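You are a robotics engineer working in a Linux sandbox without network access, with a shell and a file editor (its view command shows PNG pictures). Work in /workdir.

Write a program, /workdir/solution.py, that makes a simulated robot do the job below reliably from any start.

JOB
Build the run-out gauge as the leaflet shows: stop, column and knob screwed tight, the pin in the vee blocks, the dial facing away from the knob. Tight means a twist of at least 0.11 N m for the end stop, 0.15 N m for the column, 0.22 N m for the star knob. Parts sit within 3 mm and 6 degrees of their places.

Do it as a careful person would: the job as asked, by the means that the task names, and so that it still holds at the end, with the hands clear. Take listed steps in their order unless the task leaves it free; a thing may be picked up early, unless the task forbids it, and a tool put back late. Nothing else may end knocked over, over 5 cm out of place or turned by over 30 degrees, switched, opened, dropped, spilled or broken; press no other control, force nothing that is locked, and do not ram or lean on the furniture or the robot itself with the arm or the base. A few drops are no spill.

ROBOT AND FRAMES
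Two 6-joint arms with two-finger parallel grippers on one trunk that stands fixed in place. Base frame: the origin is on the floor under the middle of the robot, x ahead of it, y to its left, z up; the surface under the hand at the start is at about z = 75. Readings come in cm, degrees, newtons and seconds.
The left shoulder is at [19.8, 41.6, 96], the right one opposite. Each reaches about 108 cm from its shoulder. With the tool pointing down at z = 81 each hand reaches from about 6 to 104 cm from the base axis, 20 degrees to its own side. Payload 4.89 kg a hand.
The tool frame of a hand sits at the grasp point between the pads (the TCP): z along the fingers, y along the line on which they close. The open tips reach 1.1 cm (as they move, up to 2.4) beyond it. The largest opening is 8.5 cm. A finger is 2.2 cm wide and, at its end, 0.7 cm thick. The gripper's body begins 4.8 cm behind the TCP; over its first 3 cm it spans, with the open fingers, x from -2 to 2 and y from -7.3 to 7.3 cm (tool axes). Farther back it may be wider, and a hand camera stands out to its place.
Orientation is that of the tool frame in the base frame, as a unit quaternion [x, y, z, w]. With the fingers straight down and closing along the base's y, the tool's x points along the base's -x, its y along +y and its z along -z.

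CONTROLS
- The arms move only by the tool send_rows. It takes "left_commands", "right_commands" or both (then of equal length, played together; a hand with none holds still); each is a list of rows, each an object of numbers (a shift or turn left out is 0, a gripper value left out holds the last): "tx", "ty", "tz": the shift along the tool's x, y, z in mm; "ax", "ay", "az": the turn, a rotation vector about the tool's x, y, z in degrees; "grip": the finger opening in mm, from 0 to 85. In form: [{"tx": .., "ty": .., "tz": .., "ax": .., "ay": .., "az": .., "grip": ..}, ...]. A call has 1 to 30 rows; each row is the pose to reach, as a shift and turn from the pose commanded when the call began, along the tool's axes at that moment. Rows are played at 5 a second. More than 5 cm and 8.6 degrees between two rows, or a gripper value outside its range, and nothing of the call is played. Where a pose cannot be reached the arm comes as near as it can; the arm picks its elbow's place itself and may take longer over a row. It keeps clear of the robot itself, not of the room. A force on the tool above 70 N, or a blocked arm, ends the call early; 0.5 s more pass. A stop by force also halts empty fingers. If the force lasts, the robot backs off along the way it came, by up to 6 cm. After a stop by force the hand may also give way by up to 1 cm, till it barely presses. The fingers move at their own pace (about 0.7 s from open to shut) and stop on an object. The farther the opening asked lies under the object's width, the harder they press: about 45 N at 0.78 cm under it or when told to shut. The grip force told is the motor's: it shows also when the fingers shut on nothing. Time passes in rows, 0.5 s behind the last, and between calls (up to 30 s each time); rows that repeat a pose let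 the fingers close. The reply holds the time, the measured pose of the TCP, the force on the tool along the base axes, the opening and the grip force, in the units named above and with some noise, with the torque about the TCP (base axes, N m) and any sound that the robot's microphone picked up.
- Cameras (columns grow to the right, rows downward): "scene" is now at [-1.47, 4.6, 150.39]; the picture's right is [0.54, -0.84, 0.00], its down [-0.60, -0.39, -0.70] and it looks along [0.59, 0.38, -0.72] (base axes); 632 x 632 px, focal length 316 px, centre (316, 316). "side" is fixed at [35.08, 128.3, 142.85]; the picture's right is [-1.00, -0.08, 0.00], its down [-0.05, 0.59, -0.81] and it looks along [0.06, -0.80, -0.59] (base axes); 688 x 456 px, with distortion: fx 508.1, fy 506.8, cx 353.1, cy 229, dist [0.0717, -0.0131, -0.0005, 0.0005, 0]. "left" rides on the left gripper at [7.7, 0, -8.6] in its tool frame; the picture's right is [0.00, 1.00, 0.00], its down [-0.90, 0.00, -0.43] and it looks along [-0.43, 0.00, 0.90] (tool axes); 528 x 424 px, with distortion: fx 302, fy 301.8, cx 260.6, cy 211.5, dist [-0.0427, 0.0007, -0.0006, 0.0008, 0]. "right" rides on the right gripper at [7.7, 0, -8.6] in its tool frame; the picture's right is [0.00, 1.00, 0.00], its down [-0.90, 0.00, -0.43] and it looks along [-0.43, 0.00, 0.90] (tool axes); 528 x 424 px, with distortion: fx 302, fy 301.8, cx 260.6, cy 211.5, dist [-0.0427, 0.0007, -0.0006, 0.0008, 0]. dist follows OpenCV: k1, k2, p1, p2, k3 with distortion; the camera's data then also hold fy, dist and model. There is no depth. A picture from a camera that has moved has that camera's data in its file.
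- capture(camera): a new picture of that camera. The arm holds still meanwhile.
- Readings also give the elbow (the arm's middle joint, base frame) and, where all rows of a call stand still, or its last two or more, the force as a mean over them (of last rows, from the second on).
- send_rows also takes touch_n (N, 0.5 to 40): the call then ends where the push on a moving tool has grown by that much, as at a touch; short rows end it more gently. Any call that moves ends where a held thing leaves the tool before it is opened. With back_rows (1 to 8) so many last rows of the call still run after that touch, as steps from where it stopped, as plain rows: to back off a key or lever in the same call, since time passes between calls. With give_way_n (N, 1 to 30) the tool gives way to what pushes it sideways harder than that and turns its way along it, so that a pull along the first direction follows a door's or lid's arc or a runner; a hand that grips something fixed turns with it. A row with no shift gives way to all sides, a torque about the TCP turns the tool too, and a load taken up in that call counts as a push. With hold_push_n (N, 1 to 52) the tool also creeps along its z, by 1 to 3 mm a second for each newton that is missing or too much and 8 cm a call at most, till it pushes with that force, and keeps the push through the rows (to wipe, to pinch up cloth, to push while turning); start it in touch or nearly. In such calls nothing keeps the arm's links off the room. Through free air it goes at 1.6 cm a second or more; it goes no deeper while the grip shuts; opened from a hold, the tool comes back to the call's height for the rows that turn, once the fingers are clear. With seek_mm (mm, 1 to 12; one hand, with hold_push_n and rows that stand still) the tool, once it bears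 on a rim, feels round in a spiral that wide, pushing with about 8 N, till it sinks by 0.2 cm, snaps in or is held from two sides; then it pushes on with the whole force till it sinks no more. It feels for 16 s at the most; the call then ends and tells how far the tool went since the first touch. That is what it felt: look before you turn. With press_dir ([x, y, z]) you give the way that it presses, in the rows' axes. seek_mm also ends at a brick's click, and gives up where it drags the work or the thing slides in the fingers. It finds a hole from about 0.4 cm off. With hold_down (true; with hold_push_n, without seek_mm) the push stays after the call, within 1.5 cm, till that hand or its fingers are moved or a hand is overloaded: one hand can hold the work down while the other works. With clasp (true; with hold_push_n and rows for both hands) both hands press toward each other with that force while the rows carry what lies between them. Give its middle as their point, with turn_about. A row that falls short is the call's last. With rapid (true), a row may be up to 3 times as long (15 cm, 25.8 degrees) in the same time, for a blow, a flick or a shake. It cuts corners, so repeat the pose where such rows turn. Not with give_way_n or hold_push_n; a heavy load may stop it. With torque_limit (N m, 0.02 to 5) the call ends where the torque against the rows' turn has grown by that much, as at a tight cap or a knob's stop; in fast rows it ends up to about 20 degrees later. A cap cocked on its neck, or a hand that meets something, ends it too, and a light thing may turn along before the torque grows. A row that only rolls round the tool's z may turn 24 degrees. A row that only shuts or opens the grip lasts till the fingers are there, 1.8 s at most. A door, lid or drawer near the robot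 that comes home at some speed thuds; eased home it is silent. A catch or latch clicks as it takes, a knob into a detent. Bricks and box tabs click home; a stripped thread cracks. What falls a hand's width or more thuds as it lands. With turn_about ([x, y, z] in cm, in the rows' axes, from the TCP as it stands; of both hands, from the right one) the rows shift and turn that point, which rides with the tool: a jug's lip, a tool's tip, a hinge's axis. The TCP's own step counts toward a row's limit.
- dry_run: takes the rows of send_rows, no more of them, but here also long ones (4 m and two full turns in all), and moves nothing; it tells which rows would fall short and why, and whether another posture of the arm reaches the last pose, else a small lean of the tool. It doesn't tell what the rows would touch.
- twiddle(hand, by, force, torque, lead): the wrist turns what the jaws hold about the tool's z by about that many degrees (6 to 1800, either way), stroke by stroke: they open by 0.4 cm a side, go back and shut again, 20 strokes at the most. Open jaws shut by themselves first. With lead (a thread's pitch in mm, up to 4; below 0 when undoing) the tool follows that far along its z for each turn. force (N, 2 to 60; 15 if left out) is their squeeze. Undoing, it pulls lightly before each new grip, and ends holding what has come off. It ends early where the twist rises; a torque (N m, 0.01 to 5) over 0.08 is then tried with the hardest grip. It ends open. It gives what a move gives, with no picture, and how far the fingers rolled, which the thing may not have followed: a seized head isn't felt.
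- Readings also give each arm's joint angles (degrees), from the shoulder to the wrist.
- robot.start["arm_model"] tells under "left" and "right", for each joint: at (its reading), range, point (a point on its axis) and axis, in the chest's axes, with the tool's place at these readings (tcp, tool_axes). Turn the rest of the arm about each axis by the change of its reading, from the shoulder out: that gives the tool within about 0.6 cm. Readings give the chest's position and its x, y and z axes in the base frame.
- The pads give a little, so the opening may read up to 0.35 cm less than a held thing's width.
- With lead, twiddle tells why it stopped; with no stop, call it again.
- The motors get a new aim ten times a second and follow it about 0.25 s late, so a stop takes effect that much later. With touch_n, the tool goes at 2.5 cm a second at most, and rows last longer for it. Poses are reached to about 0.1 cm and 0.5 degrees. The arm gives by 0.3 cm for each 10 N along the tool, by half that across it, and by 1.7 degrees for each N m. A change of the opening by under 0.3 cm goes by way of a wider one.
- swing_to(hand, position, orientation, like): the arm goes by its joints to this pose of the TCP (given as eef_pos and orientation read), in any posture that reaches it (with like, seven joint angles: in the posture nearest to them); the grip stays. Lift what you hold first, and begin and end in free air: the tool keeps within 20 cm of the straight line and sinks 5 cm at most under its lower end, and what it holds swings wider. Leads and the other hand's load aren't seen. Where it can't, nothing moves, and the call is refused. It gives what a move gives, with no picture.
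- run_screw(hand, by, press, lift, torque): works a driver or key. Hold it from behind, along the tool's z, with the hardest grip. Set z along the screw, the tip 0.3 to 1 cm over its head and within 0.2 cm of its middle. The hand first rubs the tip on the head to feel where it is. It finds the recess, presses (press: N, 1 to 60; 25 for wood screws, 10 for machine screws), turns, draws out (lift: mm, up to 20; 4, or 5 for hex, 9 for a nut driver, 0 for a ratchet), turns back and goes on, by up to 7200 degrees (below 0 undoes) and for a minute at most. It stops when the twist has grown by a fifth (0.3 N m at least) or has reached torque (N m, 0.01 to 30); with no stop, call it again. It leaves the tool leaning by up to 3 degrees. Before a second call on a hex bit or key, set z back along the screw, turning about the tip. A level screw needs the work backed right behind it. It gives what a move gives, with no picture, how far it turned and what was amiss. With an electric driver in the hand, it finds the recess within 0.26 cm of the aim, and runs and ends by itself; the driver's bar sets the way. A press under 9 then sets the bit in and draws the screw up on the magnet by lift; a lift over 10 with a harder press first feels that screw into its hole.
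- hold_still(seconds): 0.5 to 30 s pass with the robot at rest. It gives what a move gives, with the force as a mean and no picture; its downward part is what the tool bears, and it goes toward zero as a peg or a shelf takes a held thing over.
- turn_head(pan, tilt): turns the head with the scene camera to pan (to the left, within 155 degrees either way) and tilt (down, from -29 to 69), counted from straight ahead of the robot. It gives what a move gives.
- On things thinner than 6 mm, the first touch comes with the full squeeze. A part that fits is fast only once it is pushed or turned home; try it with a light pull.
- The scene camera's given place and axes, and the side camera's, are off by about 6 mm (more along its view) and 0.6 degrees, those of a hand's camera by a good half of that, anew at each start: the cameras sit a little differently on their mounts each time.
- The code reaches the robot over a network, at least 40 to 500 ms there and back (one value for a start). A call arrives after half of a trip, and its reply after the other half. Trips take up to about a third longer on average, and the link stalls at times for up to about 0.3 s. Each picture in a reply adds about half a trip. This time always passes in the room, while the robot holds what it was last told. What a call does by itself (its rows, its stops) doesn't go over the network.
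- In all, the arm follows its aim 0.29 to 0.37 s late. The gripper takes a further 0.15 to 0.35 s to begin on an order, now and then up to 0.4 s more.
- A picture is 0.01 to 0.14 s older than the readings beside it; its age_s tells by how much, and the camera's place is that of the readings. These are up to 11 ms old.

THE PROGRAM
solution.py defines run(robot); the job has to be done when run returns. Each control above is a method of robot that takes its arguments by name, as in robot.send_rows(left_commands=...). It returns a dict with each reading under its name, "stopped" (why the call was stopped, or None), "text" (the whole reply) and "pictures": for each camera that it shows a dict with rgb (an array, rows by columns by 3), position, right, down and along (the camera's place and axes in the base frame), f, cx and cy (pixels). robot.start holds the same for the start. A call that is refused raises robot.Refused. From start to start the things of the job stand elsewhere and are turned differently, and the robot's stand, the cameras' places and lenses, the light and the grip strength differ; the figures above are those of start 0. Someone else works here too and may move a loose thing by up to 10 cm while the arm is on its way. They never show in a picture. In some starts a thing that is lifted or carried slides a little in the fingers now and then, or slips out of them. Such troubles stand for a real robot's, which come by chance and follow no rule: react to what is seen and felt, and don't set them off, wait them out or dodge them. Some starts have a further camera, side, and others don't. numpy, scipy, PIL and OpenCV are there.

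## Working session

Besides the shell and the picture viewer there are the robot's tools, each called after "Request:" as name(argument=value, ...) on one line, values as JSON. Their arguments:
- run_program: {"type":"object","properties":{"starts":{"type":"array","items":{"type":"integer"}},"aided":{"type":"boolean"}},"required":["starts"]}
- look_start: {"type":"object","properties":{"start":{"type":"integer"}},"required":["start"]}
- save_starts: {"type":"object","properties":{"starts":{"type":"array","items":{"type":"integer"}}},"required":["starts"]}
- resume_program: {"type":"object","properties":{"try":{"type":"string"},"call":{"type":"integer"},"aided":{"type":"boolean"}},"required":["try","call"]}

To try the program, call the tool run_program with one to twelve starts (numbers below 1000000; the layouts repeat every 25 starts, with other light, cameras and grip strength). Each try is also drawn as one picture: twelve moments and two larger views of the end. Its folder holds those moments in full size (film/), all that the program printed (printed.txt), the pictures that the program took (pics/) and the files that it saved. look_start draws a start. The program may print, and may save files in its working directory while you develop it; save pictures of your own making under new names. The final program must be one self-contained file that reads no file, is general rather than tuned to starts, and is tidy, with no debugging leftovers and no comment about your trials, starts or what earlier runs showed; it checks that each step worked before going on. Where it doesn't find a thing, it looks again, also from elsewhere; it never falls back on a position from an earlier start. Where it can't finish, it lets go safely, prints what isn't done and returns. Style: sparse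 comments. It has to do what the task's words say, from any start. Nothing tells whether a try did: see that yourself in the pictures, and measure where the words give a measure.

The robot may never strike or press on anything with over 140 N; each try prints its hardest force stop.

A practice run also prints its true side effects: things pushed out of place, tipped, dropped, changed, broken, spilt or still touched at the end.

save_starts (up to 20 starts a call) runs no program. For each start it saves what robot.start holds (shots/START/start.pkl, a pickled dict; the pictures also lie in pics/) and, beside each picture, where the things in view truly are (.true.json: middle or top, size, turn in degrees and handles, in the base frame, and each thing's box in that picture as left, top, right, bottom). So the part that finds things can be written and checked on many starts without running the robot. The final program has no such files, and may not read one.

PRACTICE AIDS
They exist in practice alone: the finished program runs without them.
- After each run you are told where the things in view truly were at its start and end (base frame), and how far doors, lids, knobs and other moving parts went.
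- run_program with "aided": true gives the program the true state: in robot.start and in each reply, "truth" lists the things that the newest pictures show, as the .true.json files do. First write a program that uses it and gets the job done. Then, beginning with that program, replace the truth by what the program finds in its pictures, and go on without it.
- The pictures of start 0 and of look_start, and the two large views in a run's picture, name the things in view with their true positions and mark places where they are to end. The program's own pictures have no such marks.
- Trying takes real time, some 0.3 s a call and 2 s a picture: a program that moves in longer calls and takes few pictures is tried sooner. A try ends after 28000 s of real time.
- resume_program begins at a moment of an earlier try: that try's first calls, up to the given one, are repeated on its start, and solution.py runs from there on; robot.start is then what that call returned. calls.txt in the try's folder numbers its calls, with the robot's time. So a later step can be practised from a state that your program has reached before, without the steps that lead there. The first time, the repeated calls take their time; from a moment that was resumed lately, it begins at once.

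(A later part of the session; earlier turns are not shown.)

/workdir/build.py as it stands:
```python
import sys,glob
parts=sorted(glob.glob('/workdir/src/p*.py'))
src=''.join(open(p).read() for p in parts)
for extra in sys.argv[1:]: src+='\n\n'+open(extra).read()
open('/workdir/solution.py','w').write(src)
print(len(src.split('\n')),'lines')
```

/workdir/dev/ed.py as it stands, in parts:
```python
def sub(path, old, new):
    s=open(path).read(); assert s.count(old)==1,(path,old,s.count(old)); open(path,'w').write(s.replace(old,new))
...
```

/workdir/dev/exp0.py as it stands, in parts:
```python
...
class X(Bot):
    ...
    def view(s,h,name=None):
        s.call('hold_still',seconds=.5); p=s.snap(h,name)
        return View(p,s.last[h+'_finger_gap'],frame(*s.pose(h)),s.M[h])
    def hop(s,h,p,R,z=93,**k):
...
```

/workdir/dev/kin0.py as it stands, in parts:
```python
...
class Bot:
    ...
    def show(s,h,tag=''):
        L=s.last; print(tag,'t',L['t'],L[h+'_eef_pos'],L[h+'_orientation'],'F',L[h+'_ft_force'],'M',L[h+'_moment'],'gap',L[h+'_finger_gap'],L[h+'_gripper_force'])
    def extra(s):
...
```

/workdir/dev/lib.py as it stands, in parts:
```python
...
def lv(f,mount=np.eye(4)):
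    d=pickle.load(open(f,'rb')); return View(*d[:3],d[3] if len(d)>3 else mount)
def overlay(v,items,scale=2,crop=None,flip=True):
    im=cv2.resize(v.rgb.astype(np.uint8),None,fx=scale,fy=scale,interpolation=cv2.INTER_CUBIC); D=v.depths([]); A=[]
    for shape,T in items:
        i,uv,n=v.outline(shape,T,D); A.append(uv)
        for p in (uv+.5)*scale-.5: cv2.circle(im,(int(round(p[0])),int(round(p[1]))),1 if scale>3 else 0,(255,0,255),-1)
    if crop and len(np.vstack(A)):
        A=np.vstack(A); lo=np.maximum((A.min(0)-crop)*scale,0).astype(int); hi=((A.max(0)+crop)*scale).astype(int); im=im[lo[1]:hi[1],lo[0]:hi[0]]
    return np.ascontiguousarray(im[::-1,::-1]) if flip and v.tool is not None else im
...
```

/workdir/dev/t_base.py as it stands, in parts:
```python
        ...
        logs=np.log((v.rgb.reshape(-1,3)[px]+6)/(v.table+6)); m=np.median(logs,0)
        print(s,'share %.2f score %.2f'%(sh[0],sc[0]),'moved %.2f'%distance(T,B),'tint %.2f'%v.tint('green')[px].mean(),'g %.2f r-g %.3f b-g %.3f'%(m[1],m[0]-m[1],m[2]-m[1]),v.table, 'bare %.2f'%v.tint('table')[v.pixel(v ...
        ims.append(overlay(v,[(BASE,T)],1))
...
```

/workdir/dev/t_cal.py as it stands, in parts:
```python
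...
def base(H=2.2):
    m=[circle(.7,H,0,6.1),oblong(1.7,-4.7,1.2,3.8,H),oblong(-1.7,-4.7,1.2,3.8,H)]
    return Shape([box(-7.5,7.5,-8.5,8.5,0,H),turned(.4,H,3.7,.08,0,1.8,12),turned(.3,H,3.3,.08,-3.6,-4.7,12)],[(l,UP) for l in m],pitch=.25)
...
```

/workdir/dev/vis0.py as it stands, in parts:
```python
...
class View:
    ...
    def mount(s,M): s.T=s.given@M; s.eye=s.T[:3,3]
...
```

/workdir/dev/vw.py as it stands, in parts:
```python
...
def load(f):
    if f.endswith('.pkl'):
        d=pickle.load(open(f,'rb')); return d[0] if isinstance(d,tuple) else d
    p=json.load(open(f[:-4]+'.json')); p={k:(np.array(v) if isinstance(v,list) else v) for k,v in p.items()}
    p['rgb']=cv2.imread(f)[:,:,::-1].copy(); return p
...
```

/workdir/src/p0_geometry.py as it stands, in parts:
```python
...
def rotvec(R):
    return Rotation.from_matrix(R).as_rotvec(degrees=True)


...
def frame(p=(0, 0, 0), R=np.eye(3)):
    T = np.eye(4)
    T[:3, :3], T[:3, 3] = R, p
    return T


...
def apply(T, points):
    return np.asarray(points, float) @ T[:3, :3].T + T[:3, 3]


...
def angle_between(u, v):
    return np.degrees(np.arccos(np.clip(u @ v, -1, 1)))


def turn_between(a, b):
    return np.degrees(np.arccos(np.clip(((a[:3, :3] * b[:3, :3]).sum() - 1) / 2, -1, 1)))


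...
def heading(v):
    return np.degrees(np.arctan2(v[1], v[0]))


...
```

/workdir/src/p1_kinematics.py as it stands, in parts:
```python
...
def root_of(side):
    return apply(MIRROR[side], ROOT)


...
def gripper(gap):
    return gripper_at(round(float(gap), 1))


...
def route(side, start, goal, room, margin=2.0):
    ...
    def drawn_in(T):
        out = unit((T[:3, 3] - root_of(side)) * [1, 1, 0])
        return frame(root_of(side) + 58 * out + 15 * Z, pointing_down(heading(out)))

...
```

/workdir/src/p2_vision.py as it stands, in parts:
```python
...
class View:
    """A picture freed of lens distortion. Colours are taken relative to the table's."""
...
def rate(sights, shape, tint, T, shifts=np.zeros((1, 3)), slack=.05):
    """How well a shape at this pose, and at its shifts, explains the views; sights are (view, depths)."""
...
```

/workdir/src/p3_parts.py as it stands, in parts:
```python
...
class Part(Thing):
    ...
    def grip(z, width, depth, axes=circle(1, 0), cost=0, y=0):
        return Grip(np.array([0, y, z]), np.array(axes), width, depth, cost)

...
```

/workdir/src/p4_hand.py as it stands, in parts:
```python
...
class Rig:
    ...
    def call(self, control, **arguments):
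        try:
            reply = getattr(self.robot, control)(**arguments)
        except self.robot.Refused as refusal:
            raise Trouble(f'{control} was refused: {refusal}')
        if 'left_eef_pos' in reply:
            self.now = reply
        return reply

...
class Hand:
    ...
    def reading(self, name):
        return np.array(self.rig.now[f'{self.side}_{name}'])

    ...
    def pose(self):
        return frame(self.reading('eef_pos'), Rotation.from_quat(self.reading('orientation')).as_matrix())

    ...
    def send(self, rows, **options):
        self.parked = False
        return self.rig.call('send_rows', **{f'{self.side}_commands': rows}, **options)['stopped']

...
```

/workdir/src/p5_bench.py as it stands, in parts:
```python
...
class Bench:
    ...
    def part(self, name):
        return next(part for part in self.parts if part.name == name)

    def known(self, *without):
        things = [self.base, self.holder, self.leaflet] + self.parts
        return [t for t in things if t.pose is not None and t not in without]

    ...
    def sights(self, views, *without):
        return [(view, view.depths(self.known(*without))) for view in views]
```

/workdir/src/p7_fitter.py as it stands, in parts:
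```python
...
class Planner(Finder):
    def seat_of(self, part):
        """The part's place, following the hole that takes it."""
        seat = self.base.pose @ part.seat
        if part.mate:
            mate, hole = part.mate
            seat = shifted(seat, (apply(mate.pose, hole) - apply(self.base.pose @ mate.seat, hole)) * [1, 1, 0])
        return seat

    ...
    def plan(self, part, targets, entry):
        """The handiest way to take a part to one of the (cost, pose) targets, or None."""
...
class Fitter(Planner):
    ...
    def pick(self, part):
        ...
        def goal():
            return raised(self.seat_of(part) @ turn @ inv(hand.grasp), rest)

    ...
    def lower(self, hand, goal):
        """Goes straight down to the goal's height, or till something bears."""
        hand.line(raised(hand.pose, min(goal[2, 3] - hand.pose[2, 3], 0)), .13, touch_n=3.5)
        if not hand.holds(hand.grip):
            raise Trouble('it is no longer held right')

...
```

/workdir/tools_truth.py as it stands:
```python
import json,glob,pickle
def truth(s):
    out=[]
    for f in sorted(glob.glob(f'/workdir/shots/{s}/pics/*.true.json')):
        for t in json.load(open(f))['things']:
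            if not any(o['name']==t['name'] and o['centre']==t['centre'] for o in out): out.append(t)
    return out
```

```bash
cd /workdir && cat src/p7_fitter.py
```

```text
# ---------------------------------------------------------------- choosing grasps

Plan = namedtuple('Plan', 'hand grip pick target')
SPARE, SLACKEN, STAND_OFF = 1.4, 1.0, 7.0


def grasps(part):
    """Each way to take a part where it lies, as (cost, grip, tool pose)."""
    for grip in part.grips:
        point = apply(part.pose, grip.point)
        depth = min(grip.depth, point[2] - min(part.shape.lowest(part.pose), point[2] - .4) - .12)
        for axis, tilt in product(grip.axes @ part.pose[:3, :3].T, (0, -15, 15, -30, 30, -45, 45, -60, 60)):
            if abs(axis[2]) < .2:
                z = rot(axis, tilt) @ unit(axis * axis[2] - Z)
                x = np.cross(axis, z)
                # A leaning finger goes in corner first.
                inset = depth / (abs(x[2]) + abs(z[2]))
                aside = np.sign(x[2]) * (1.1 - inset) * (tilt != 0)
                T = frame(point + aside * x + (inset - tip_reach(grip.width)) * z, np.c_[x, axis, z])
                yield grip.cost + 1.5 * (tilt != 0) + 1.5 * (x[2] < -.1), grip, T


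def stand_off(part, tool):
    """Where the hand looks from, with its fingertips over the part's top."""
    top = apply(part.pose, part.shape.corners)[:, 2].max()
    return raised(backed(tool, STAND_OFF), max(0, top + 4.5 - backed(tool, STAND_OFF)[2, 3]))


def crowding(room):
    return np.inf if room < .05 else 3 * max(0, 1 - room) ** 2


class Planner(Finder):
    def seat_of(self, part):
        """The part's place, following the hole that takes it."""
        seat = self.base.pose @ part.seat
        if part.mate:
            mate, hole = part.mate
            seat = shifted(seat, (apply(mate.pose, hole) - apply(self.base.pose @ mate.seat, hole)) * [1, 1, 0])
        return seat

    def seats(self, part):
        seat = self.seat_of(part)
        return [(turn_between(S, np.eye(4)) / 90 if part.shape is DIAL else 0, seat @ S) for S in part.turns]

    def stopovers(self, part, rests):
        """Free places on the table, within easy reach of the hand that works on the base, as (cost, pose)."""
        spots = self.table_spots(2.5, 8)
        inside = abs(apply(inv(self.leaflet.pose), spots)[:, :2] - [0, -34]) < [34, 20]
        spots = spots[inside.all(1) & (spots[:, 2] == TABLE)]
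        builder = min(self.hands, key=lambda hand: abs(level_gap(self.base.pose[:3, 3], hand.root) - 55))
        room = cKDTree(self.cloud(part)[:, :2]).query(spots[:, :2])[0] - part.shape.radius
        costs = (4 * ramp(room, 7, 2) + ramp(abs(level_gap(spots, builder.root) - 58), 12, 42) * 12
                 + level_gap(spots, part.pose[:3, 3]) / 25 + np.where(room < 1.5, np.inf, 0))
        chosen = []
        for k in costs.argsort():
            if len(chosen) < 6 and np.isfinite(costs[k]) and all(level_gap(spots[k], spots[j]) > 6 for j in chosen):
                chosen.append(k)
        return [(costs[k], shifted(T, spots[k] - apply(T, part.shape.centre) * [1, 1, 0]))
                for k in chosen for rest in rests for T in (spin(a) @ rest for a in range(0, 360, 30))]

    def plan(self, part, targets, entry):
        """The handiest way to take a part to one of the (cost, pose) targets, or None."""
        others, own = self.cloud(part), apply(part.pose, part.shape.cloud)
        everything = np.r_[others, own]
        options = []
        for hand, (cost, grip, pick) in product(self.hands, list(grasps(part))):
            cost += strain(hand.side, pick) + 2 * hand.parked + 2 * (not hand.calibrated)
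            if np.isfinite(cost):
                options.append((cost + turn_between(hand.pose, pick) / 100, hand, grip, pick))
        best, plan = np.inf, None
        for cost, hand, grip, pick in sorted(options, key=lambda o: o[0]):
            if cost > best:
                break
            opening, start = grip.width + SPARE, stand_off(part, pick)
            cost += crowding(min(clearance(hand.side, T, opening, others) for T in straight(start, pick, 2.5) + [start]))
            if cost > best or gripper(opening).gap_to(apply(inv(pick), own)) < .1:
                continue
            grasp = inv(pick) @ part.pose
            extra, target = self.placing(hand, pick, grip, grasp, targets, entry, others, best - cost)
            if cost + extra < best and (distance(hand.pose, start) < 2 or self.way(hand, start, opening)):
                best, plan = cost + extra, Plan(hand, grip, pick, target)
        return plan

    def placing(self, hand, pick, grip, grasp, targets, entry, cloud, budget=np.inf):
        """The cost and pose of the best target for a part held this way."""
        roll, to_tool, options = joints(hand.side, pick)[5], inv(grasp), []
        for cost, target in targets:
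            tool = target @ to_tool
            if tool[2, 2] < -.45 and np.isfinite(cost := cost + strain(hand.side, tool)):
                options.append((cost + abs(joints(hand.side, tool)[5] - roll) / 200, target, tool))
        best = np.inf, None
        for cost, target, tool in sorted(options, key=lambda o: o[0]):
            if cost > min(best[0], budget):
                break
            poses = raised(tool, .3), raised(tool, entry + 2.5), backed(tool, STAND_OFF / 2), backed(tool, STAND_OFF)
            cost += crowding(min(clearance(hand.side, T, grip.width + SLACKEN, cloud) for T in poses))
            if cost < best[0]:
                best = cost, target
        return best

    def choose(self, part):
        """A plan, and whether it ends at the seat; if not, it ends where the part is easier to take."""
        plan = self.plan(part, self.seats(part), part.entry)
        if plan:
            return plan, True
        for rest in part.rests[:2]:
            plan = self.plan(part, self.stopovers(part, [rest]), 0)
            if plan:
                return plan, False
        raise Trouble(f'the {part.name} cannot be reached')


# ---------------------------------------------------------------- building

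class Fitter(Planner):
    def build(self):
        self.survey()
        for part in self.parts:
            self.fit_part(part)
        for hand in self.hands:
            self.park(hand)

    def fit_part(self, part):
        for _ in range(10):
            try:
                if part.pose is None:
                    self.recover(part)
                if not self.on_seat(part):
                    self.bring(part)
                if self.on_seat(part):
                    self.finish(part)
                    part.fitted = True
                    print(f'The {part.name} is in place.')
                    return
            except Trouble as trouble:
                print(f'With the {part.name}: {trouble}.')
                self.let_go()
        raise Trouble(f'the {part.name} could not be fitted')

    def on_seat(self, part):
        """Whether a part is in its place, but for being screwed down or turned."""
        seat, centre = self.seat_of(part), part.shape.centre
        offset = apply(part.pose, centre) - apply(seat, centre)
        tolerance = 16 if part.shape in (PIN, DIAL) else 10 if len(part.turns) > 2 else 4
        return (norm(offset[:2]) < .3 and abs(offset[2]) < .3 + (part.thread.start if part.thread else 0)
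                and min(turn_between(part.pose, seat @ S) for S in part.turns) < tolerance)

    def bring(self, part):
        plan, to_seat = self.pick(part)
        hand = plan.hand
        if not to_seat:
            return self.set_down(hand, plan.target)
        self.insert(hand, inv(self.seat_of(part)) @ plan.target)
        if not (part.thread and self.on_axis(hand, part)):
            self.release(hand)

    def approach(self, part, choose):
        """Brings a hand over a part and looks at it, till the plan holds for what is seen."""
        seen = False
        for _ in range(6):
            plan, *rest = choose(part)
            hand, start = plan.hand, stand_off(part, plan.pick)
            if not hand.calibrated:
                self.calibrate(hand)
            if seen and distance(hand.pose, start) < 1.5 and turn_between(hand.pose, start) < 20:
                hand.follow(straight(hand.pose, start, 1.5), plan.grip.width + SPARE)
                return plan, *rest
            self.go(hand, start, plan.grip.width + SPARE)
            view = self.look(hand)
            seen = self.recognise(part, [view])
            if not seen:
                part.last_seen, part.pose = part.pose[:3, 3], None
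                raise Trouble('it is no longer where it was')
        raise Trouble('no grasp could be settled on')

    def take(self, part, plan):
        hand = plan.hand
        if hand.line(backed(plan.pick, .5), .5, touch_n=8):
            hand.line(stand_off(part, plan.pick))
            raise Trouble('the fingers met something')
        hand.settle(plan.pick, .06)
        hand.set_opening(0)
        if not hand.holds(plan.grip):
            hand.set_opening(plan.grip.width + SPARE + .6)
            hand.line(stand_off(part, plan.pick))
            raise Trouble('the grasp failed')
        grasp = inv(hand.pose) @ part.pose
        hand.part, hand.grip, hand.grasp = part, plan.grip, shifted(grasp, -apply(grasp, plan.grip.point) * Y)

    def pick(self, part):
        plan, to_seat = self.approach(part, self.choose)
        self.take(part, plan)
        cloud, start = self.cloud(part), plan.hand.pose
        lifts = [raised(start, h) for h in np.arange(2, 9, .5) if in_range(joints(plan.hand.side, raised(start, h)))]
        clear = [T for T in lifts if part.shape.gap_to(apply(inv(T @ plan.hand.grasp), cloud)) > 1.5]
        stopped = plan.hand.line(clear[0] if clear else lifts[-1], .6)
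        if stopped:
            raise Trouble(stopped)
        return plan, to_seat

    def check_load(self, hand, view):
        """Measures how the part sits in the fingers now."""
        part, tool = hand.part, view.tool
        if not hand.holds(hand.grip):
            raise Trouble('it is no longer held right')
        sights, pivot, down = self.sights([view], part), apply(hand.grasp, hand.grip.point), -tool[2, :3]
        found = []
        for sag in (0, .3, .6, 1):
            start = shifted(hand.grasp, sag * down * [1, 0, 1])

            def slid(x):
                return about(pivot, nudge([x[0], 0, x[1], 0, x[2], 0])) @ start

            grasp = slid(fit(lambda x: [(*sights[0], part.shape, tool @ slid(x))], [.04, .1, 1], (5, 3, 2, 2)))
            found.append((rate(sights, part.shape, part.tint, tool @ grasp)[0] - .05 * sag, grasp))
        score, grasp = best_of(found)
        if score > rate(sights, part.shape, part.tint, tool @ hand.grasp)[0] + .05:
            hand.grasp = grasp

    def check_base(self, view):
        sights = self.sights([view], self.base)
        pose = refine(sights, BASE, self.base.pose, sigma=(.3, .3, 2))
        if distance(pose, self.base.pose) > .08 or turn_between(pose, self.base.pose) > .6:
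            if rate(sights, BASE, 'green', pose)[0] > rate(sights, BASE, 'green', self.base.pose)[0] + .08:
                self.move_base(pose)

    def insert(self, hand, turn):
        """Lowers the held part into its place, feeling for the way in where it catches."""
        part = hand.part
        rest, allowed = (part.thread.start, .3) if part.thread else (0, .45)

        def goal():
            return raised(self.seat_of(part) @ turn @ inv(hand.grasp), rest)

        for _ in range(3):
            self.go(hand, raised(goal(), part.entry - rest + 2.3))
            view = self.look(hand)
            self.check_load(hand, view)
            self.check_base(view)
            if part.mate:
                mate = part.mate[0]
                mate.pose = refine(self.sights([view], mate), mate.shape, mate.pose, sigma=(.05, .05, 1))
            hand.settle(raised(goal(), part.entry - rest + .4))
            for _ in range(4):
                self.lower(hand, raised(goal(), -.35))
                before = hand.pose[2, 3] - goal()[2, 3]
                if before < .2:
                    return
                hand.send([{}] * 3, hold_push_n=8, seek_mm=4, press_dir=(-hand.pose[2, :3]).tolist())
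                short = hand.pose[2, 3] - goal()[2, 3]
                if short < .2 or short > before - .15:
                    break
            if short < allowed:
                return
            stopped = hand.line(raised(hand.pose, part.entry - rest - short + 1), .4)
            if stopped:
                raise Trouble(stopped)
        raise Trouble('it would not go in')

    def lower(self, hand, goal):
        """Goes straight down to the goal's height, or till something bears."""
        hand.line(raised(hand.pose, min(goal[2, 3] - hand.pose[2, 3], 0)), .13, touch_n=3.5)
        if not hand.holds(hand.grip):
            raise Trouble('it is no longer held right')

    def set_down(self, hand, target):
        self.go(hand, raised(target @ inv(hand.grasp), 2))
        self.check_load(hand, self.look(hand))
        hand.settle(raised(target @ inv(hand.grasp), .6), .1)
        self.lower(hand, raised(target @ inv(hand.grasp), -1))
        self.release(hand, target)

    def release(self, hand, target=None):
        """Opens the fingers, backs off and looks whether the part has stayed."""
        part, pose = hand.part, hand.pose @ hand.grasp
        seat = self.seat_of(part)
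        if target is None:
            target = min((seat @ S for S in part.turns), key=lambda T: turn_between(T, pose))
            target = raised(target, part.thread.start if part.thread else 0)
        part.pose = shifted(target, (pose - target)[:3, 3] * [1, 1, 0])
        hand.set_opening(hand.grip.width + SLACKEN)
        hand.part = None
        self.withdraw(hand, part)

    def withdraw(self, hand, part):
        hand.follow(straight(hand.pose, backed(hand.pose, 2), .5) + straight(backed(hand.pose, 2), stand_off(part, hand.pose), 1.5))
        if not self.recognise(part, [self.look(hand)], .5):
            part.last_seen, part.pose = part.pose[:3, 3], None
            raise Trouble('it did not stay where it was put')

    def finish(self, part):
        if part.thread:
            self.screw(part)
        if part.shape is DIAL:
            self.face_dial(part)

    def on_axis(self, hand, part):
        return (angle_between(hand.pose[:3, 2], -Z) < 1.5
                and level_gap(hand.pose[:3, 3], self.seat_of(part)[:3, 3]) < .15)

    def screw(self, part):
        hand = next((hand for hand in self.hands if hand.part is part), None) or self.grip_from_above(part)
        thread, seat = part.thread, self.seat_of(part)
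        hand.part, part.pose = None, raised(seat, thread.start / 2)
        for _ in range(5):
            stopped = self.rig.call('twiddle', hand=hand.side, by=1800, lead=thread.lead, torque=thread.torque)['stopped']
            if stopped:
                break
        twist = self.prove(hand, part)
        part.pose = seat
        hand.set_opening(hand.grip.width + SPARE)
        self.withdraw(hand, part)
        if twist < thread.needed * 1.15:
            raise Trouble(f'it took a twist of only {twist:.2f} N m')

    def prove(self, hand, part):
        """Turns a screwed part on, slowly, and measures the twist that it stands."""
        def twist():
            self.rig.call('hold_still', seconds=1)
            return hand.reading('moment')[2]

        free = twist()
        hand.set_opening(0)
        measured = 0
        for _ in range(6):
            way = -1 if joints(hand.side, hand.pose)[5] > 400 else 1
            hand.send([{'az': way * .5 * k} for k in range(1, 17)], torque_limit=max(.03, part.thread.torque * .85 - measured))
            measured = twist() - free
            if measured > part.thread.torque * .75:
                break
        return measured

    def grip_from_above(self, part):
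        def upright(part):
            seat, options = self.seat_of(part), []
            part.pose = shifted(part.pose, (seat - part.pose)[:3, 3] * [1, 1, 0])
            for hand, (cost, grip, pick) in product(self.hands, list(grasps(part))):
                if grip is part.grips[0] and pick[2, 2] < -.99:
                    cost = strain(hand.side, pick) + 2 * hand.parked + turn_between(hand.pose, pick) / 100
                    options.append((cost + crowding(clearance(hand.side, pick, grip.width + SPARE, self.cloud(part))),
                                    Plan(hand, grip, pick, None)))
            cost, plan = min(options, key=lambda o: o[0])
            if np.isinf(cost):
                raise Trouble('it cannot be taken from above')
            return plan,

        plan, = self.approach(part, upright)
        self.take(part, plan)
        return plan.hand

    def face_dial(self, dial):
        """Turns the dial in its bush, held by its face and back, till it faces away from the knob."""
        def error():
            return wrap(heading(self.seat_of(dial)[:3, 2]) - heading(dial.pose[:3, 2]))

        def stroke(dial):
            stem, cloud, options = apply(dial.pose, .8 * Z), self.cloud(dial), []
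            for hand, (cost, grip, pick), share in product(self.hands, list(grasps(dial)), (1, .5, .25)):
                if grip is dial.grips[2] and np.isfinite(strain(hand.side, pick)):
                    poses = [about(stem, spin(a)) @ pick for a in np.linspace(0, share * error(), 7)]
                    cost += max(strain(hand.side, T) for T in poses) + 2 * hand.parked + 2 / share
                    if np.isfinite(cost) and abs(np.diff([joints(hand.side, T)[5] for T in poses])).max() < 90:
                        poses += [stand_off(dial, pick), stand_off(dial, poses[-1])]
                        cost += crowding(min(clearance(hand.side, T, grip.width + SPARE, cloud) for T in poses))
                        options.append((cost, Plan(hand, grip, pick, None), share * error()))
            cost, *choice = min(options, key=lambda o: o[0], default=[np.inf])
            if np.isinf(cost):
                raise Trouble('it cannot be turned')
            return choice

        for _ in range(6):
            if abs(error()) < 2.5:
                return
            plan, angle = self.approach(dial, stroke)
            self.take(dial, plan)
            hand, stem = plan.hand, apply(dial.pose, .8 * Z)
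            poses = [about(stem, spin(a)) @ plan.pick for a in np.linspace(0, angle, int(abs(angle) / 4) + 2)]
            stopped = hand.follow(poses)
            if stopped:
                raise Trouble(stopped)
            hand.settle(poses[-1], .08)
            self.release(hand, about(stem, spin(angle)) @ dial.pose)
        raise Trouble('it does not face away from the knob')

    def let_go(self):
        """Leaves both hands empty, setting down what they still hold."""
        for hand in self.hands:
            part = hand.part
            if part and hand.gap > .3:
                try:
                    part.pose = hand.pose @ hand.grasp
                    _, target = self.placing(hand, hand.pose, hand.grip, hand.grasp, self.stopovers(part, part.rests), 0, self.cloud(part))
                    if target is not None:
                        self.set_down(hand, target)
                except Trouble as trouble:
                    print(f'Setting down the {part.name}: {trouble}.')
            if hand.part:
                if hand.gap > .3:
                    hand.line(raised(hand.pose, TABLE - hand.pose[2, 3]), .2, touch_n=4)
                    hand.set_opening(hand.gap + SPARE)
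                hand.part, part.pose, part.last_seen = None, None, hand.pose[:3, 3]
                hand.line(backed(hand.pose, STAND_OFF))

    def recover(self, part):
        self.hunt(part)


def run(robot):
    fitter = Fitter(robot)
    try:
        fitter.build()
    except Trouble as trouble:
        print(f'Stopped: {trouble}.')
    left = [part.name for part in fitter.parts if not part.fitted]
    print('Not done: ' + ', '.join(left) if left else 'The gauge is built.')
```

```bash
cd /workdir && cat dev/ed.py dev/lib.py dev/t_plan.py dev/t_x.py dev/collect2.py; ls runs runs/011_start0; python3 - <<'E'
import json
print(json.dumps(json.load(open('/workdir/shots/0/pics/000_scene.true.json')))[:2500])
E
```

```text
def sub(path, old, new):
    s=open(path).read(); assert s.count(old)==1,(path,old,s.count(old)); open(path,'w').write(s.replace(old,new))
def between(path,a,b,new):
    s=open(path).read(); i=s.index(a); j=s.index(b,i) if b else len(s); open(path,'w').write(s[:i]+new+s[j:])
G,K,V,P,H,B,F,T=['/workdir/src/'+n+'.py' for n in 'p0_geometry p1_kinematics p2_vision p3_parts p4_hand p5_bench p6_finder p7_fitter'.split()]
import glob,pickle,time,sys,json
sys.path[:0]=['/workdir','/workdir/dev']
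for _p in sorted(glob.glob('/workdir/src/p*.py')): exec(compile(open(_p).read(),_p,'exec'))
from tools_truth import truth
from vw import sheet
np.set_printoptions(suppress=True,precision=2,linewidth=160)
def lv(f,mount=np.eye(4)):
    d=pickle.load(open(f,'rb')); return View(*d[:3],d[3] if len(d)>3 else mount)
def overlay(v,items,scale=2,crop=None,flip=True):
    im=cv2.resize(v.rgb.astype(np.uint8),None,fx=scale,fy=scale,interpolation=cv2.INTER_CUBIC); D=v.depths([]); A=[]
    for shape,T in items:
        i,uv,n=v.outline(shape,T,D); A.append(uv)
        for p in (uv+.5)*scale-.5: cv2.circle(im,(int(round(p[0])),int(round(p[1]))),1 if scale>3 else 0,(255,0,255),-1)
    if crop and len(np.vstack(A)):
        A=np.vstack(A); lo=np.maximum((A.min(0)-crop)*scale,0).astype(int); hi=((A.max(0)+crop)*scale).astype(int); im=im[lo[1]:hi[1],lo[0]:hi[0]]
    return np.ascontiguousarray(im[::-1,::-1]) if flip and v.tool is not None else im
def tpose(t):
    T=slide(*t['centre'][:2],t['yaw'],t['foot_top_z'][0])
    if t['name']=='dial indicator': T=T@frame([0,1.75,0])
    if t['name']=='setting pin': T=T@frame([0,0,.6],rot(X,90))
    return T
def yaw(T): return heading(T[:3,0])
exec(open('/workdir/dev/lib.py').read())
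class R: start={}
class FH(Hand):
    pose=None; gap=8.5
for s in map(int,sys.argv[1:]):
    TL=truth(s)
    for x in glob.glob(f'runs/*_start{s}/truth.pkl'):
        for t in pickle.load(open(x,'rb')):
            if not any(o['name']==t['name'] and norm(np.subtract(o['centre'],t['centre']))<1 for o in TL): TL.append(t)
    if not any(t['name']=='leaflet' for t in TL): print(s,'no leaflet'); continue
    f=Fitter(R); t0=time.time(); f.hands=[FH(f.rig,h) for h in SIDES]
    for h in f.hands: h.pose=MIRROR[h.side]@PARKED@MIRROR[h.side]; h.parked=True; h.calibrated=True
    for th,n in ((f.base,'gauge base'),(f.holder,'parts holder'),(f.leaflet,'leaflet')): th.pose=[tpose(t) for t in TL if t['name']==n][0]
    L=f.leaflet.pose; f.edges=[(-L[:3,1],-L[:3,1]@L[:3,3]+50),(L[:3,0],L[:3,0]@L[:3,3]+43)]
    for t in TL:
        p=next((p for p in f.parts if p.name==t['name'] and p.pose is None),None)
        if p: p.pose=slide(*t['centre'][:2],t['yaw']+90,75)@p.rests[0]@np.eye(4) if False else tpose(t)
        if p and p.shape is PIN: p.pose=p.pose@spin(90)
    out=[]; h=f.hands_for(apply(L,[0,-30,0]))[0]
    def trav(h,T,op=None):
        w=f.way(h,T,op)
        if w is None: return False
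        for o in f.hands:
            if o is not h and not o.parked:
                P=MIRROR[o.side]@PARKED@MIRROR[o.side]
                if f.way(o,P) is None: out.append('NOPARK')
                o.pose=P; o.parked=True
        h.pose=T; h.parked=False
        if op: h.gap=op
        return True
    f.travel=trav; f.look=lambda h:True
    keep=[(t,t.pose) for t in f.known(f.leaflet)]
    for t,_ in keep: t.pose=None
    for k,(x,y) in enumerate(SURVEY):
        if not f.look_at(h,apply(L,[x,y,0]),38,yaw=heading(L[:3,1])-x/2*(y>-30),lean=8): out.append('NOVIEW%d'%k)
    for t,P in keep: t.pose=P
    for k,(y,turn,el) in enumerate(ROUND_THE_BASE):
        B=f.base.pose
        if not f.look_at(h,apply(B,[0,y,DECK]),20,yaw=heading(B[:3,3]-h.root)+turn,elevation=el,of=f.base): out.append('NOCAL%d'%k)
    tilt=lambda T:round(angle_between(T[:3,2],-Z))
    for p in f.parts:
        n=p.name.split()[0 if p.name[:2] in('th','ve','di') else -1]
        if p.pose is None: p.pose=f.seat_of(p); continue
        for k in range(3):
            try: plan,seat=f.choose(p)
            except Trouble as e: out.append(n+':NOPLAN'); p.pose=f.seat_of(p); break
            h=plan.hand; G=inv(plan.pick)@p.pose; tool=plan.target@inv(G)
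            if not trav(h,stand_off(p,plan.pick),plan.grip.width+SPARE): out.append(n+':NOWAY1')
            h.pose=raised(plan.pick,6.5 if p.shape is ROD else 2); h.part,h.grasp,h.gap=p,G,plan.grip.width
            if not trav(h,raised(tool,(p.entry if seat else 0)+2.3)): out.append(n+':NOWAY2')
            h.part=None; p.pose=plan.target; h.pose=stand_off(p,tool)
            gi=[i for i,g in enumerate(p.grips) if g is plan.grip][0]
            if tilt(plan.pick) or tilt(tool) or not seat or gi: out.append('%s:%s%s g%d %d>%d'%(n,h.side[0],'' if seat else ' RELAY',gi,tilt(plan.pick),tilt(tool))+(' turn%d'%turn_between(plan.target,f.seat_of(p)) if p.shape is DIAL and seat else ''))
            if seat: break
    print(s,' | '.join(out),'%.0fs'%(time.time()-t0),flush=True)
src=open('/workdir/dev/t_plan.py').read()
sys_argv=None
import sys; sys.argv=['x','11']
exec(src[:src.index("    keep=[")])
print(h.side, L[:3,3], yaw(L))
for t in f.known(f.leaflet): t.pose=None
cloud=f.cloud()
for k,(x,y) in enumerate(SURVEY[:2]):
    for _,T in zip(range(2),f.viewpoints(h,apply(L,[x,y,0]),38,yaw=heading(L[:3,1])-x/2*(y>-30),lean=8)):
        qa,qb=joints(h.side,h.pose),joints(h.side,T); print(T[:3,3],qa,qb)
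        print([round(clearance(h.side,posture(h.side,q)[0],8.5,cloud),1) for q in np.linspace(qa,qb,12)])
sys.argv=['x','8']
exec(src[:src.index("    keep=[")])
p=f.part('dial indicator'); print(apply(inv(L),p.pose[:3,3]),wrap(yaw(p.pose)-yaw(L)),p.pose[2,3], level_gap(p.pose[:3,3],f.hands[0].root), level_gap(p.pose[:3,3],f.hands[1].root))
others=f.cloud(p); own=apply(p.pose,p.shape.cloud); o=[]
for h in f.hands:
  for c,g,T in grasps(p):
    if np.isfinite(strain(h.side,T)): o.append((round(clearance(h.side,T,g.width+SPARE,others),2),round(clearance(h.side,stand_off(p,T),g.width+SPARE,others),2),round(gripper(g.width+SPARE).gap_to(apply(inv(T),own)),2),h.side,round(angle_between(T[:3,2],-Z)),round(wrap(heading(T[:3,2])-yaw(L))),round(T[2,0],1)))
for x in sorted(o)[::-1][:10]: print(*x)
import pickle, time
def run(robot):
    t0=time.time(); b=Bench(robot); rig=b.rig
    def save(name,v): pickle.dump((v.picture,v.tool,v.gap),open(name+'.pkl','wb'))
    for h in b.hands:
        T=h.pose; h.line(shifted(T,(114-T[2,3])*Z),4); b.park(h)
    v=View(rig.picture('scene')); save('scene',v)
    TT=list(robot.start['truth'])+list(rig.now.get('truth',[]))
    S=b.sights([v]); spots=disc([62,15],65,1.2)
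    for t in (b.leaflet,b.holder):
        c=[refine(S,t.shape,T) for sc,T in scan(S,t.shape,t.tint,[slide(0,0,a,TABLE) for a in range(0,360,10)],spots,1.2)]
        t.pose=max(c,key=lambda T:rate(S,t.shape,t.tint,T)[0])
    L=b.leaflet.pose; h=b.nearest_hand(apply(L,[0,-30,0]))
    for k,(x,y) in enumerate([(-30,-42),(0,-44),(28,-42),(28,-16),(0,-20),(-32,-16)]):
        v=b.look_at(h,apply(L,[x,y,0]),38,yaw=heading(L[:3,1])+(-.5*x if y>-30 else 0),raised=8)
        if v: save('survey%d'%k,v); TT+=rig.now.get('truth',[])
        else: print('no view',k)
    t=[t for t in TT if t['name']=='gauge base'][0]; B=b.base.pose=slide(*t['centre'][:2],t['yaw'],75)
    for h in (h,[o for o in b.hands if o is not h][0]):
        y0=heading(B[:3,3]-h.root)
        if norm((B[:3,3]-h.root)[:2])>98: continue
        for k,(y,yaw,el,d) in enumerate([(-4,0,65,18),(3,-80,65,19),(-4,-150,65,18),(0,-50,45,21),(-2,0,85,19),(0,50,45,21),(3,90,65,19),(-4,140,65,17)]):
            v=b.look_at(h,apply(B,[0,y,DECK]),d,yaw=y0+yaw,elevation=el)
            if v: save('cal%s%d'%(h.side,k),v)
    pickle.dump(TT,open('truth.pkl','wb'))
    print('t',rig.now['t'],round(time.time()-t0))
runs:
003_start5
004_start1
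005_start5
006_start5
007_start5
008_start5
009_start5
010_start0
010_start1
010_start2
010_start4
011_start0
011_start18
011_start24
011_start3
011_start7
011_start8

runs/011_start0:
calleft0.pkl
calleft1.pkl
calleft2.pkl
calleft3.pkl
calleft4.pkl
calleft5.pkl
calleft6.pkl
calleft7.pkl
calls.txt
film
film.png
mountleft.pkl
pics
printed.txt
scene.pkl
solution.py
survey0.pkl
survey1.pkl
survey2.pkl
survey3.pkl
survey4.pkl
survey5.pkl
truth.pkl
{"time_s": 0.0, "things": [{"name": "gauge base", "centre": [46.0, 48.6, 76.8], "size": [15.0, 17.0, 3.7], "yaw": 65.0, "tilt": 0, "foot_top_z": [75.0, 78.7], "box": [242, 311, 314, 368]}, {"name": "vee block", "centre": [35.5, 67.7, 77.1], "size": [1.0, 3.6, 4.2], "yaw": 8.0, "tilt": 0, "foot_top_z": [75.0, 79.2]}, {"name": "vee block", "centre": [25.9, 65.8, 77.1], "size": [1.0, 3.6, 4.2], "yaw": 16.0, "tilt": 0, "foot_top_z": [75.0, 79.2]}, {"name": "setting pin", "centre": [40.2, 76.3, 75.6], "size": [1.2, 1.2, 4.8], "yaw": 8.0, "tilt": 90, "foot_top_z": [75.0, 76.2]}, {"name": "guide rod", "centre": [51.8, 28.9, 79.6], "size": [1.2, 1.2, 8.5], "yaw": -79.0, "tilt": 0, "foot_top_z": [75.4, 83.9], "box": [342, 335, 347, 348]}, {"name": "thick spacer", "centre": [29.5, 52.4, 75.7], "size": [2.5, 2.4, 1.4], "yaw": 40.0, "tilt": 0, "foot_top_z": [75.0, 76.4]}, {"name": "thin spacer", "centre": [61.1, 11.8, 75.5], "size": [2.5, 2.4, 1.0], "yaw": -73.0, "tilt": 0, "foot_top_z": [75.0, 76.0], "box": [404, 354, 414, 363]}, {"name": "gauge arm", "centre": [53.5, 76.4, 75.6], "size": [3.0, 14.0, 1.2], "yaw": 150.0, "tilt": 0, "foot_top_z": [75.0, 76.2], "box": [219, 280, 239, 308]}, {"name": "washer", "centre": [52.7, 24.2, 80.4], "size": [2.6, 2.5, 0.4], "yaw": -79.0, "tilt": 0, "foot_top_z": [80.2, 80.6], "box": [356, 345, 365, 353]},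 {"name": "stem bush", "centre": [68.5, 9.0, 76.0], "size": [2.2, 2.2, 2.0], "yaw": 22.0, "tilt": 0, "foot_top_z": [75.0, 77.0], "box": [424, 340, 432, 349]}, {"name": "dial indicator", "centre": [47.9, 8.0, 75.8], "size": [4.4, 1.6, 9.1], "yaw": -77.0, "tilt": 90, "foot_top_z": [75.0, 76.6], "box": [397, 383, 415, 413]}, {"name": "end stop", "centre": [31.0, 68.9, 77.1], "size": [2.0, 2.0, 4.2], "yaw": 72.0, "tilt": 0, "foot_top_z": [75.0, 79.2]}, {"name": "column", "centre": [30.8, 31.6, 79.1], "size": [2.4, 2.8, 8.3], "yaw": 16.0, "tilt": 0, "foot_top_z": [75.0, 83.3], "box": [289, 387, 299, 410]}, {"name": "star knob", "centre": [42.8, 30.2, 76.3], "size": [3.6, 3.6, 2.7], "yaw": -166.0, "tilt": 0, "foot_top_z": [75.0, 77.7], "box": [317, 364, 330, 378]}, {"name": "parts holder", "centre": [52.8, 23.5, 77.6], "size": [17.0, 5.6, 5.2], "yaw": -79.0, "tilt": 0, "foot_top_z": [75.0, 80.2], "box": [330, 337, 394, 378]}]}
```

View /workdir/start0/pics/000_scene.png

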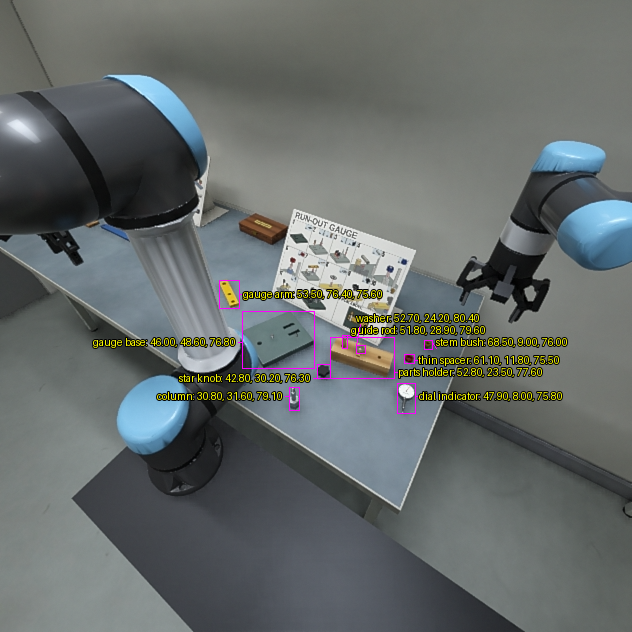

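```bash
cd /workdir && time python3 dev/t_x.py
```

```text
right [ 93.6 -31.9  75. ] -141.0
[ 80.65  15.43 100.24] [-118.8    -5.5    95.65   90.15   90.    -18.8 ] [31.07 65.37 14.63 96.29 96.49 21.14]
[4.0, 4.0, 4.0, 4.0, 4.0, np.float64(-2.2), np.float64(-3.6), np.float64(-5.2), np.float64(3.8), 4.0, 4.0, 4.0]
[76.39 18.97 97.8 ] [-118.8    -5.5    95.65   90.15   90.    -18.8 ] [ 37.37  58.76  34.62 114.11 108.49  39.96]
[4.0, 4.0, 4.0, 4.0, 4.0, np.float64(-4.4), np.float64(-5.6), np.float64(-1.2), np.float64(2.9), 4.0, 4.0, 4.0]
[ 63.2    5.64 101.92] [-118.8    -5.5    95.65   90.15   90.    -18.8 ] [31.86 35.14 62.2  98.28 97.44 82.8 ]
[4.0, 4.0, 4.0, 4.0, 4.0, np.float64(-1.2), np.float64(1.1), 4.0, 4.0, 4.0, 4.0, 4.0]
[ 64.83   6.63 101.92] [-118.8    -5.5    95.65   90.15   90.    -18.8 ] [31.85 39.38 54.66 93.01 97.43 97.92]
[4.0, 4.0, 4.0, 4.0, 4.0, np.float64(-2.6), np.float64(-0.3), 4.0, 4.0, 4.0, 4.0, 4.0]
[18.61 -3.4   0.3 ] 32.0 75.3 71.36594522963361 91.0027518932228
-0.36 1.07 0.7 right 45 152 0.7
-0.36 1.07 0.7 right 45 152 -0.7
-0.36 1.07 0.7 left 45 152 0.7
-0.36 1.07 0.7 left 45 152 -0.7
-0.52 1.32 0.7 right 45 137 0.7
-0.52 1.32 0.7 right 45 137 -0.7
-0.52 1.32 0.7 left 45 137 0.7
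-0.52 1.32 0.7 left 45 137 -0.7
-0.66 1.44 0.7 left 60 152 0.9
-0.71 1.51 0.7 right 45 122 -0.7
real	0m6.982s
user	0m7.076s
sys	0m0.100s
```

```bash
cd /workdir && df -h /workdir | tail -1 && python3 - <<'E'
exec(open('dev/ed.py').read())
sub(K,"return frame(root_of(side) + 58 * out + 15 * Z,","return frame(root_of(side) + 48 * out + 15 * Z,")
sub(T,"            if cost > best or gripper(opening)","            if cost >= best or gripper(opening)")
E
cat > dev/debug.py <<'E'
# ---- development logging
import pickle, time, traceback
np.set_printoptions(suppress=True, precision=2, linewidth=200)
_log = open('log.txt', 'w'); _S = {'n': 0, 'rig': None, 'f': None, 'calls': 0, 'cpu': time.process_time()}
def log(*a):
    t = _S['rig'].now.get('t', 0) if _S['rig'] else 0
    print('%4d %6.0f' % (_S['calls'], t), *a, file=_log, flush=True)
def _p(T):
    return None if T is None else '(%.2f %.2f %.2f y%.1f t%.1f)' % (*T[:3, 3], heading(T[:3, 0]), angle_between(T[:3, 2], Z))
def _wrap(cls, name, before=None, after=None):
    old = getattr(cls, name)
    def new(self, *a, **k):
        c = before(self, *a, **k) if before else None
        r = old(self, *a, **k)
        if after: after(self, c, r, *a, **k)
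        return r
    setattr(cls, name, new)
def _truth(name, near):
    L = [t for t in _S.get('truth', []) if t['name'].endswith(name)]
    if not L or near is None: return ''
    t = min(L, key=lambda t: norm(np.subtract(t['centre'], near)))
    return 'TRUE c%s z%s y%.0f t%.0f d%s' % (t['centre'], t['foot_top_z'], t['yaw'], t['tilt'], near - t['centre'])
def _call(self, c, r, control, **k):
    _S['rig'] = self; _S['calls'] += 1
    if control == 'capture': _S['truth'] = r.get('truth', [])
    opts = {a: (np.round(b, 2).tolist() if a == 'press_dir' else b) for a, b in k.items() if 'commands' not in a}
    if r.get('stopped') or control == 'twiddle' or any(a in k for a in ('touch_n', 'seek_mm', 'torque_limit', 'hold_push_n')):
        s = k.get('hand') or ('left' if 'left_commands' in k else 'right')
        log('   ', control, opts, '|', r.get('stopped'), '| pos', r[s + '_eef_pos'], 'F', r[s + '_ft_force'], 'M', r[s + '_moment'], 'gap', r[s + '_finger_gap'])
        if control == 'twiddle' or 'seek_mm' in k: log('      TEXT', ' '.join(l for l in r['text'].split('\n') if not l.startswith(('left_', 'right_', 'chest', 'head', 't:', 'truth')))[:500])
    elif 'sound' in r.get('text', '').lower() or 'thud' in r.get('text', '').lower():
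        log('    SOUND', [l for l in r['text'].split('\n') if 'ound' in l or 'thud' in l][:2])
_wrap(Rig, 'call', None, _call)
def _look(self, c, v, hand):
    _S['n'] += 1; v.n = _S['n']
    pic = dict(v.picture); pic['rgb'] = cv2.imencode('.png', pic['rgb'])[1]
    pickle.dump((pic, v.tool, v.gap, hand.mount, [(t.name, t.pose, getattr(t, 'fitted', 0)) for t in [self.base, self.holder, self.leaflet] + self.parts],
                 _S.get('truth'), v.table, hand.side, hand.part and hand.part.name, self.edges), open('v%03d.pkl' % v.n, 'wb'))
    log('  view', v.n, hand.side, _p(v.tool))
_wrap(Bench, 'look', None, _look)
def _near(self, c, r, thing, views, radius):
    sc, T = r
    log('  nearby', thing.name, 'r', radius, 'score %.2f' % sc, _p(c), '->', _p(T), _truth(thing.name, None if T is None else apply(T, thing.shape.centre)))
_wrap(Finder, 'nearby', lambda s, t, *a: t.pose, _near)
_wrap(Finder, 'sweep', None, lambda s, c, r, thing, views, *a: log('  sweep', thing.name, getattr(views[0], 'n', 0), '%.2f' % r[0], _p(r[1])))
_wrap(Finder, 'calibrate', None, lambda s, c, r, hand: log('CAL', hand.side, len(r), hand.mount[:3, 3], rotvec(hand.mount[:3, :3]), _p(s.base.pose)))
_wrap(Finder, 'survey', None, lambda s, c, r: [log('FOUND', t.name, _p(t.pose)) for t in [s.base, s.holder, s.leaflet] + s.parts])
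_wrap(Finder, 'move_base', lambda s, T: log('  base', _p(s.base.pose), '->', _p(T)))
_wrap(Fitter, 'fit_part', lambda s, p: log('==== PART', p.name, _p(p.pose), 'seat', _p(s.seat_of(p)), 'cpu %.0f' % (time.process_time() - _S['cpu'])))
def _choose(s, c, r, part):
    pl = r[0]
    log('  plan', pl.hand.side, 'grip', [g is pl.grip for g in part.grips].index(True), 'tilt %.0f' % angle_between(pl.pick[:3, 2], -Z), _p(pl.pick), 'seat' if r[1] else 'STOPOVER', _p(pl.target))
_wrap(Planner, 'choose', None, _choose)
_wrap(Fitter, 'take', None, lambda s, c, r, part, plan: log('  took', part.name, 'gap %.2f' % plan.hand.gap, 'F', plan.hand.reading('ft_force'), 'grip', plan.hand.reading('gripper_force')))
def _load(s, c, r, hand, view, *a):
    d = inv(c) @ hand.grasp
    log('  load', apply(hand.grasp, hand.grip.point) - apply(c, hand.grip.point), 'turn %.1f' % turn_between(c, hand.grasp), 'gap %.2f' % hand.gap,
        'score %.2f' % rate(s.sights([view], hand.part), hand.part.shape, hand.part.tint, view.tool @ hand.grasp)[0],
        _truth(hand.part.name, apply(view.tool @ hand.grasp, hand.part.shape.centre)))
_wrap(Fitter, 'check_load', lambda s, h, *a: h.grasp, _load)
_wrap(Fitter, 'lower', None, lambda s, c, r, hand, goal: log('  lowered', _p(hand.pose @ hand.grasp), 'over goal %.2f' % (hand.pose[2, 3] - goal[2, 3])))
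_wrap(Fitter, 'insert', None, lambda s, c, r, hand, turn: log('  inserted', _p(hand.pose @ hand.grasp), 'seat', _p(s.seat_of(hand.part))))
_wrap(Fitter, 'prove', None, lambda s, c, r, hand, part: log('  proved', r, _p(hand.pose)))
_print = print
def print(*a, **k):
    _print(*a, **k)
    if 'file' not in k: log('>>>', *a)
_run = run
def run(robot):
    try: _run(robot)
    except Exception:
        log(traceback.format_exc()); raise
    log('END cpu %.0f' % (time.process_time() - _S['cpu']))
E
python3 - <<'E'
exec(open('/workdir/dev/ed.py').read())
sub('/workdir/dev/lib.py',"""    d=pickle.load(open(f,'rb')); return View(*d[:3],d[3] if len(d)>3 else mount)""",
"""    d=pickle.load(open(f,'rb'))
    if d[0]['rgb'].ndim<3: d[0]['rgb']=cv2.imdecode(d[0]['rgb'],1)
    v=View(*d[:3],d[3] if len(d)>3 else mount)
    if len(d)>4: v.things,v.truth,v.table,v.side,v.held,v.edges=d[4:10]
    return v
def bench_at(v):
    class R: start={}
    f=Fitter(R); f.edges=v.edges
    for t,(n,P,fit_) in zip([f.base,f.holder,f.leaflet]+f.parts,v.things): t.pose=P; t.fitted=fit_
    return f""")
E
cat > dev/show.py <<'E'
# show.py RUN n n n ... [-z] : views with overlays of the believed poses
exec(open('/workdir/dev/lib.py').read())
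run_=sys.argv[1]; ns=[int(a) for a in sys.argv[2:] if a[0]!='-']; ims=[]
for n in ns:
    v=lv(glob.glob(f'/workdir/runs/*{run_}/v{n:03d}.pkl')[0]); f=bench_at(v)
    z='-z' in sys.argv; k=3 if z else 1 if len(ns)>4 else 2
    im=overlay(v,[] if '-r' in sys.argv else [(t.shape,t.pose) for t in f.known(f.leaflet)],k,flip=False)
    if z: im=im[90*k:350*k,130*k:390*k]
    im=np.ascontiguousarray(im[::-1,::-1]); cv2.putText(im,str(n),(5,20),0,.7,(255,255,0),2); ims.append(im)
c=min(len(ims),3 if len(ns)>4 else 2)
while len(ims)%c: ims.append(0*ims[0])
cv2.imwrite('/workdir/pics/show.png',np.vstack([np.hstack(ims[i:i+c]) for i in range(0,len(ims),c)])[...,::-1])
E
python3 dev/t_plan.py 11 & python3 dev/t_plan.py 3; wait; python3 build.py dev/debug.py
```

```text
/dev/vda        252G  1.8G   80G   3% /
11 vee:r g0 15>15 | vee:l g1 0>0 | arm:r g0 30>30 | dial:r RELAY g0 0>0 | dial:r g0 30>60 turn75 51s
3 stop:l g0 30>30 | vee:l g1 0>0 | pin:l g0 15>15 | arm:l RELAY g3 30>30 | dial:r g0 45>45 turn90 64s
1704 lines
```

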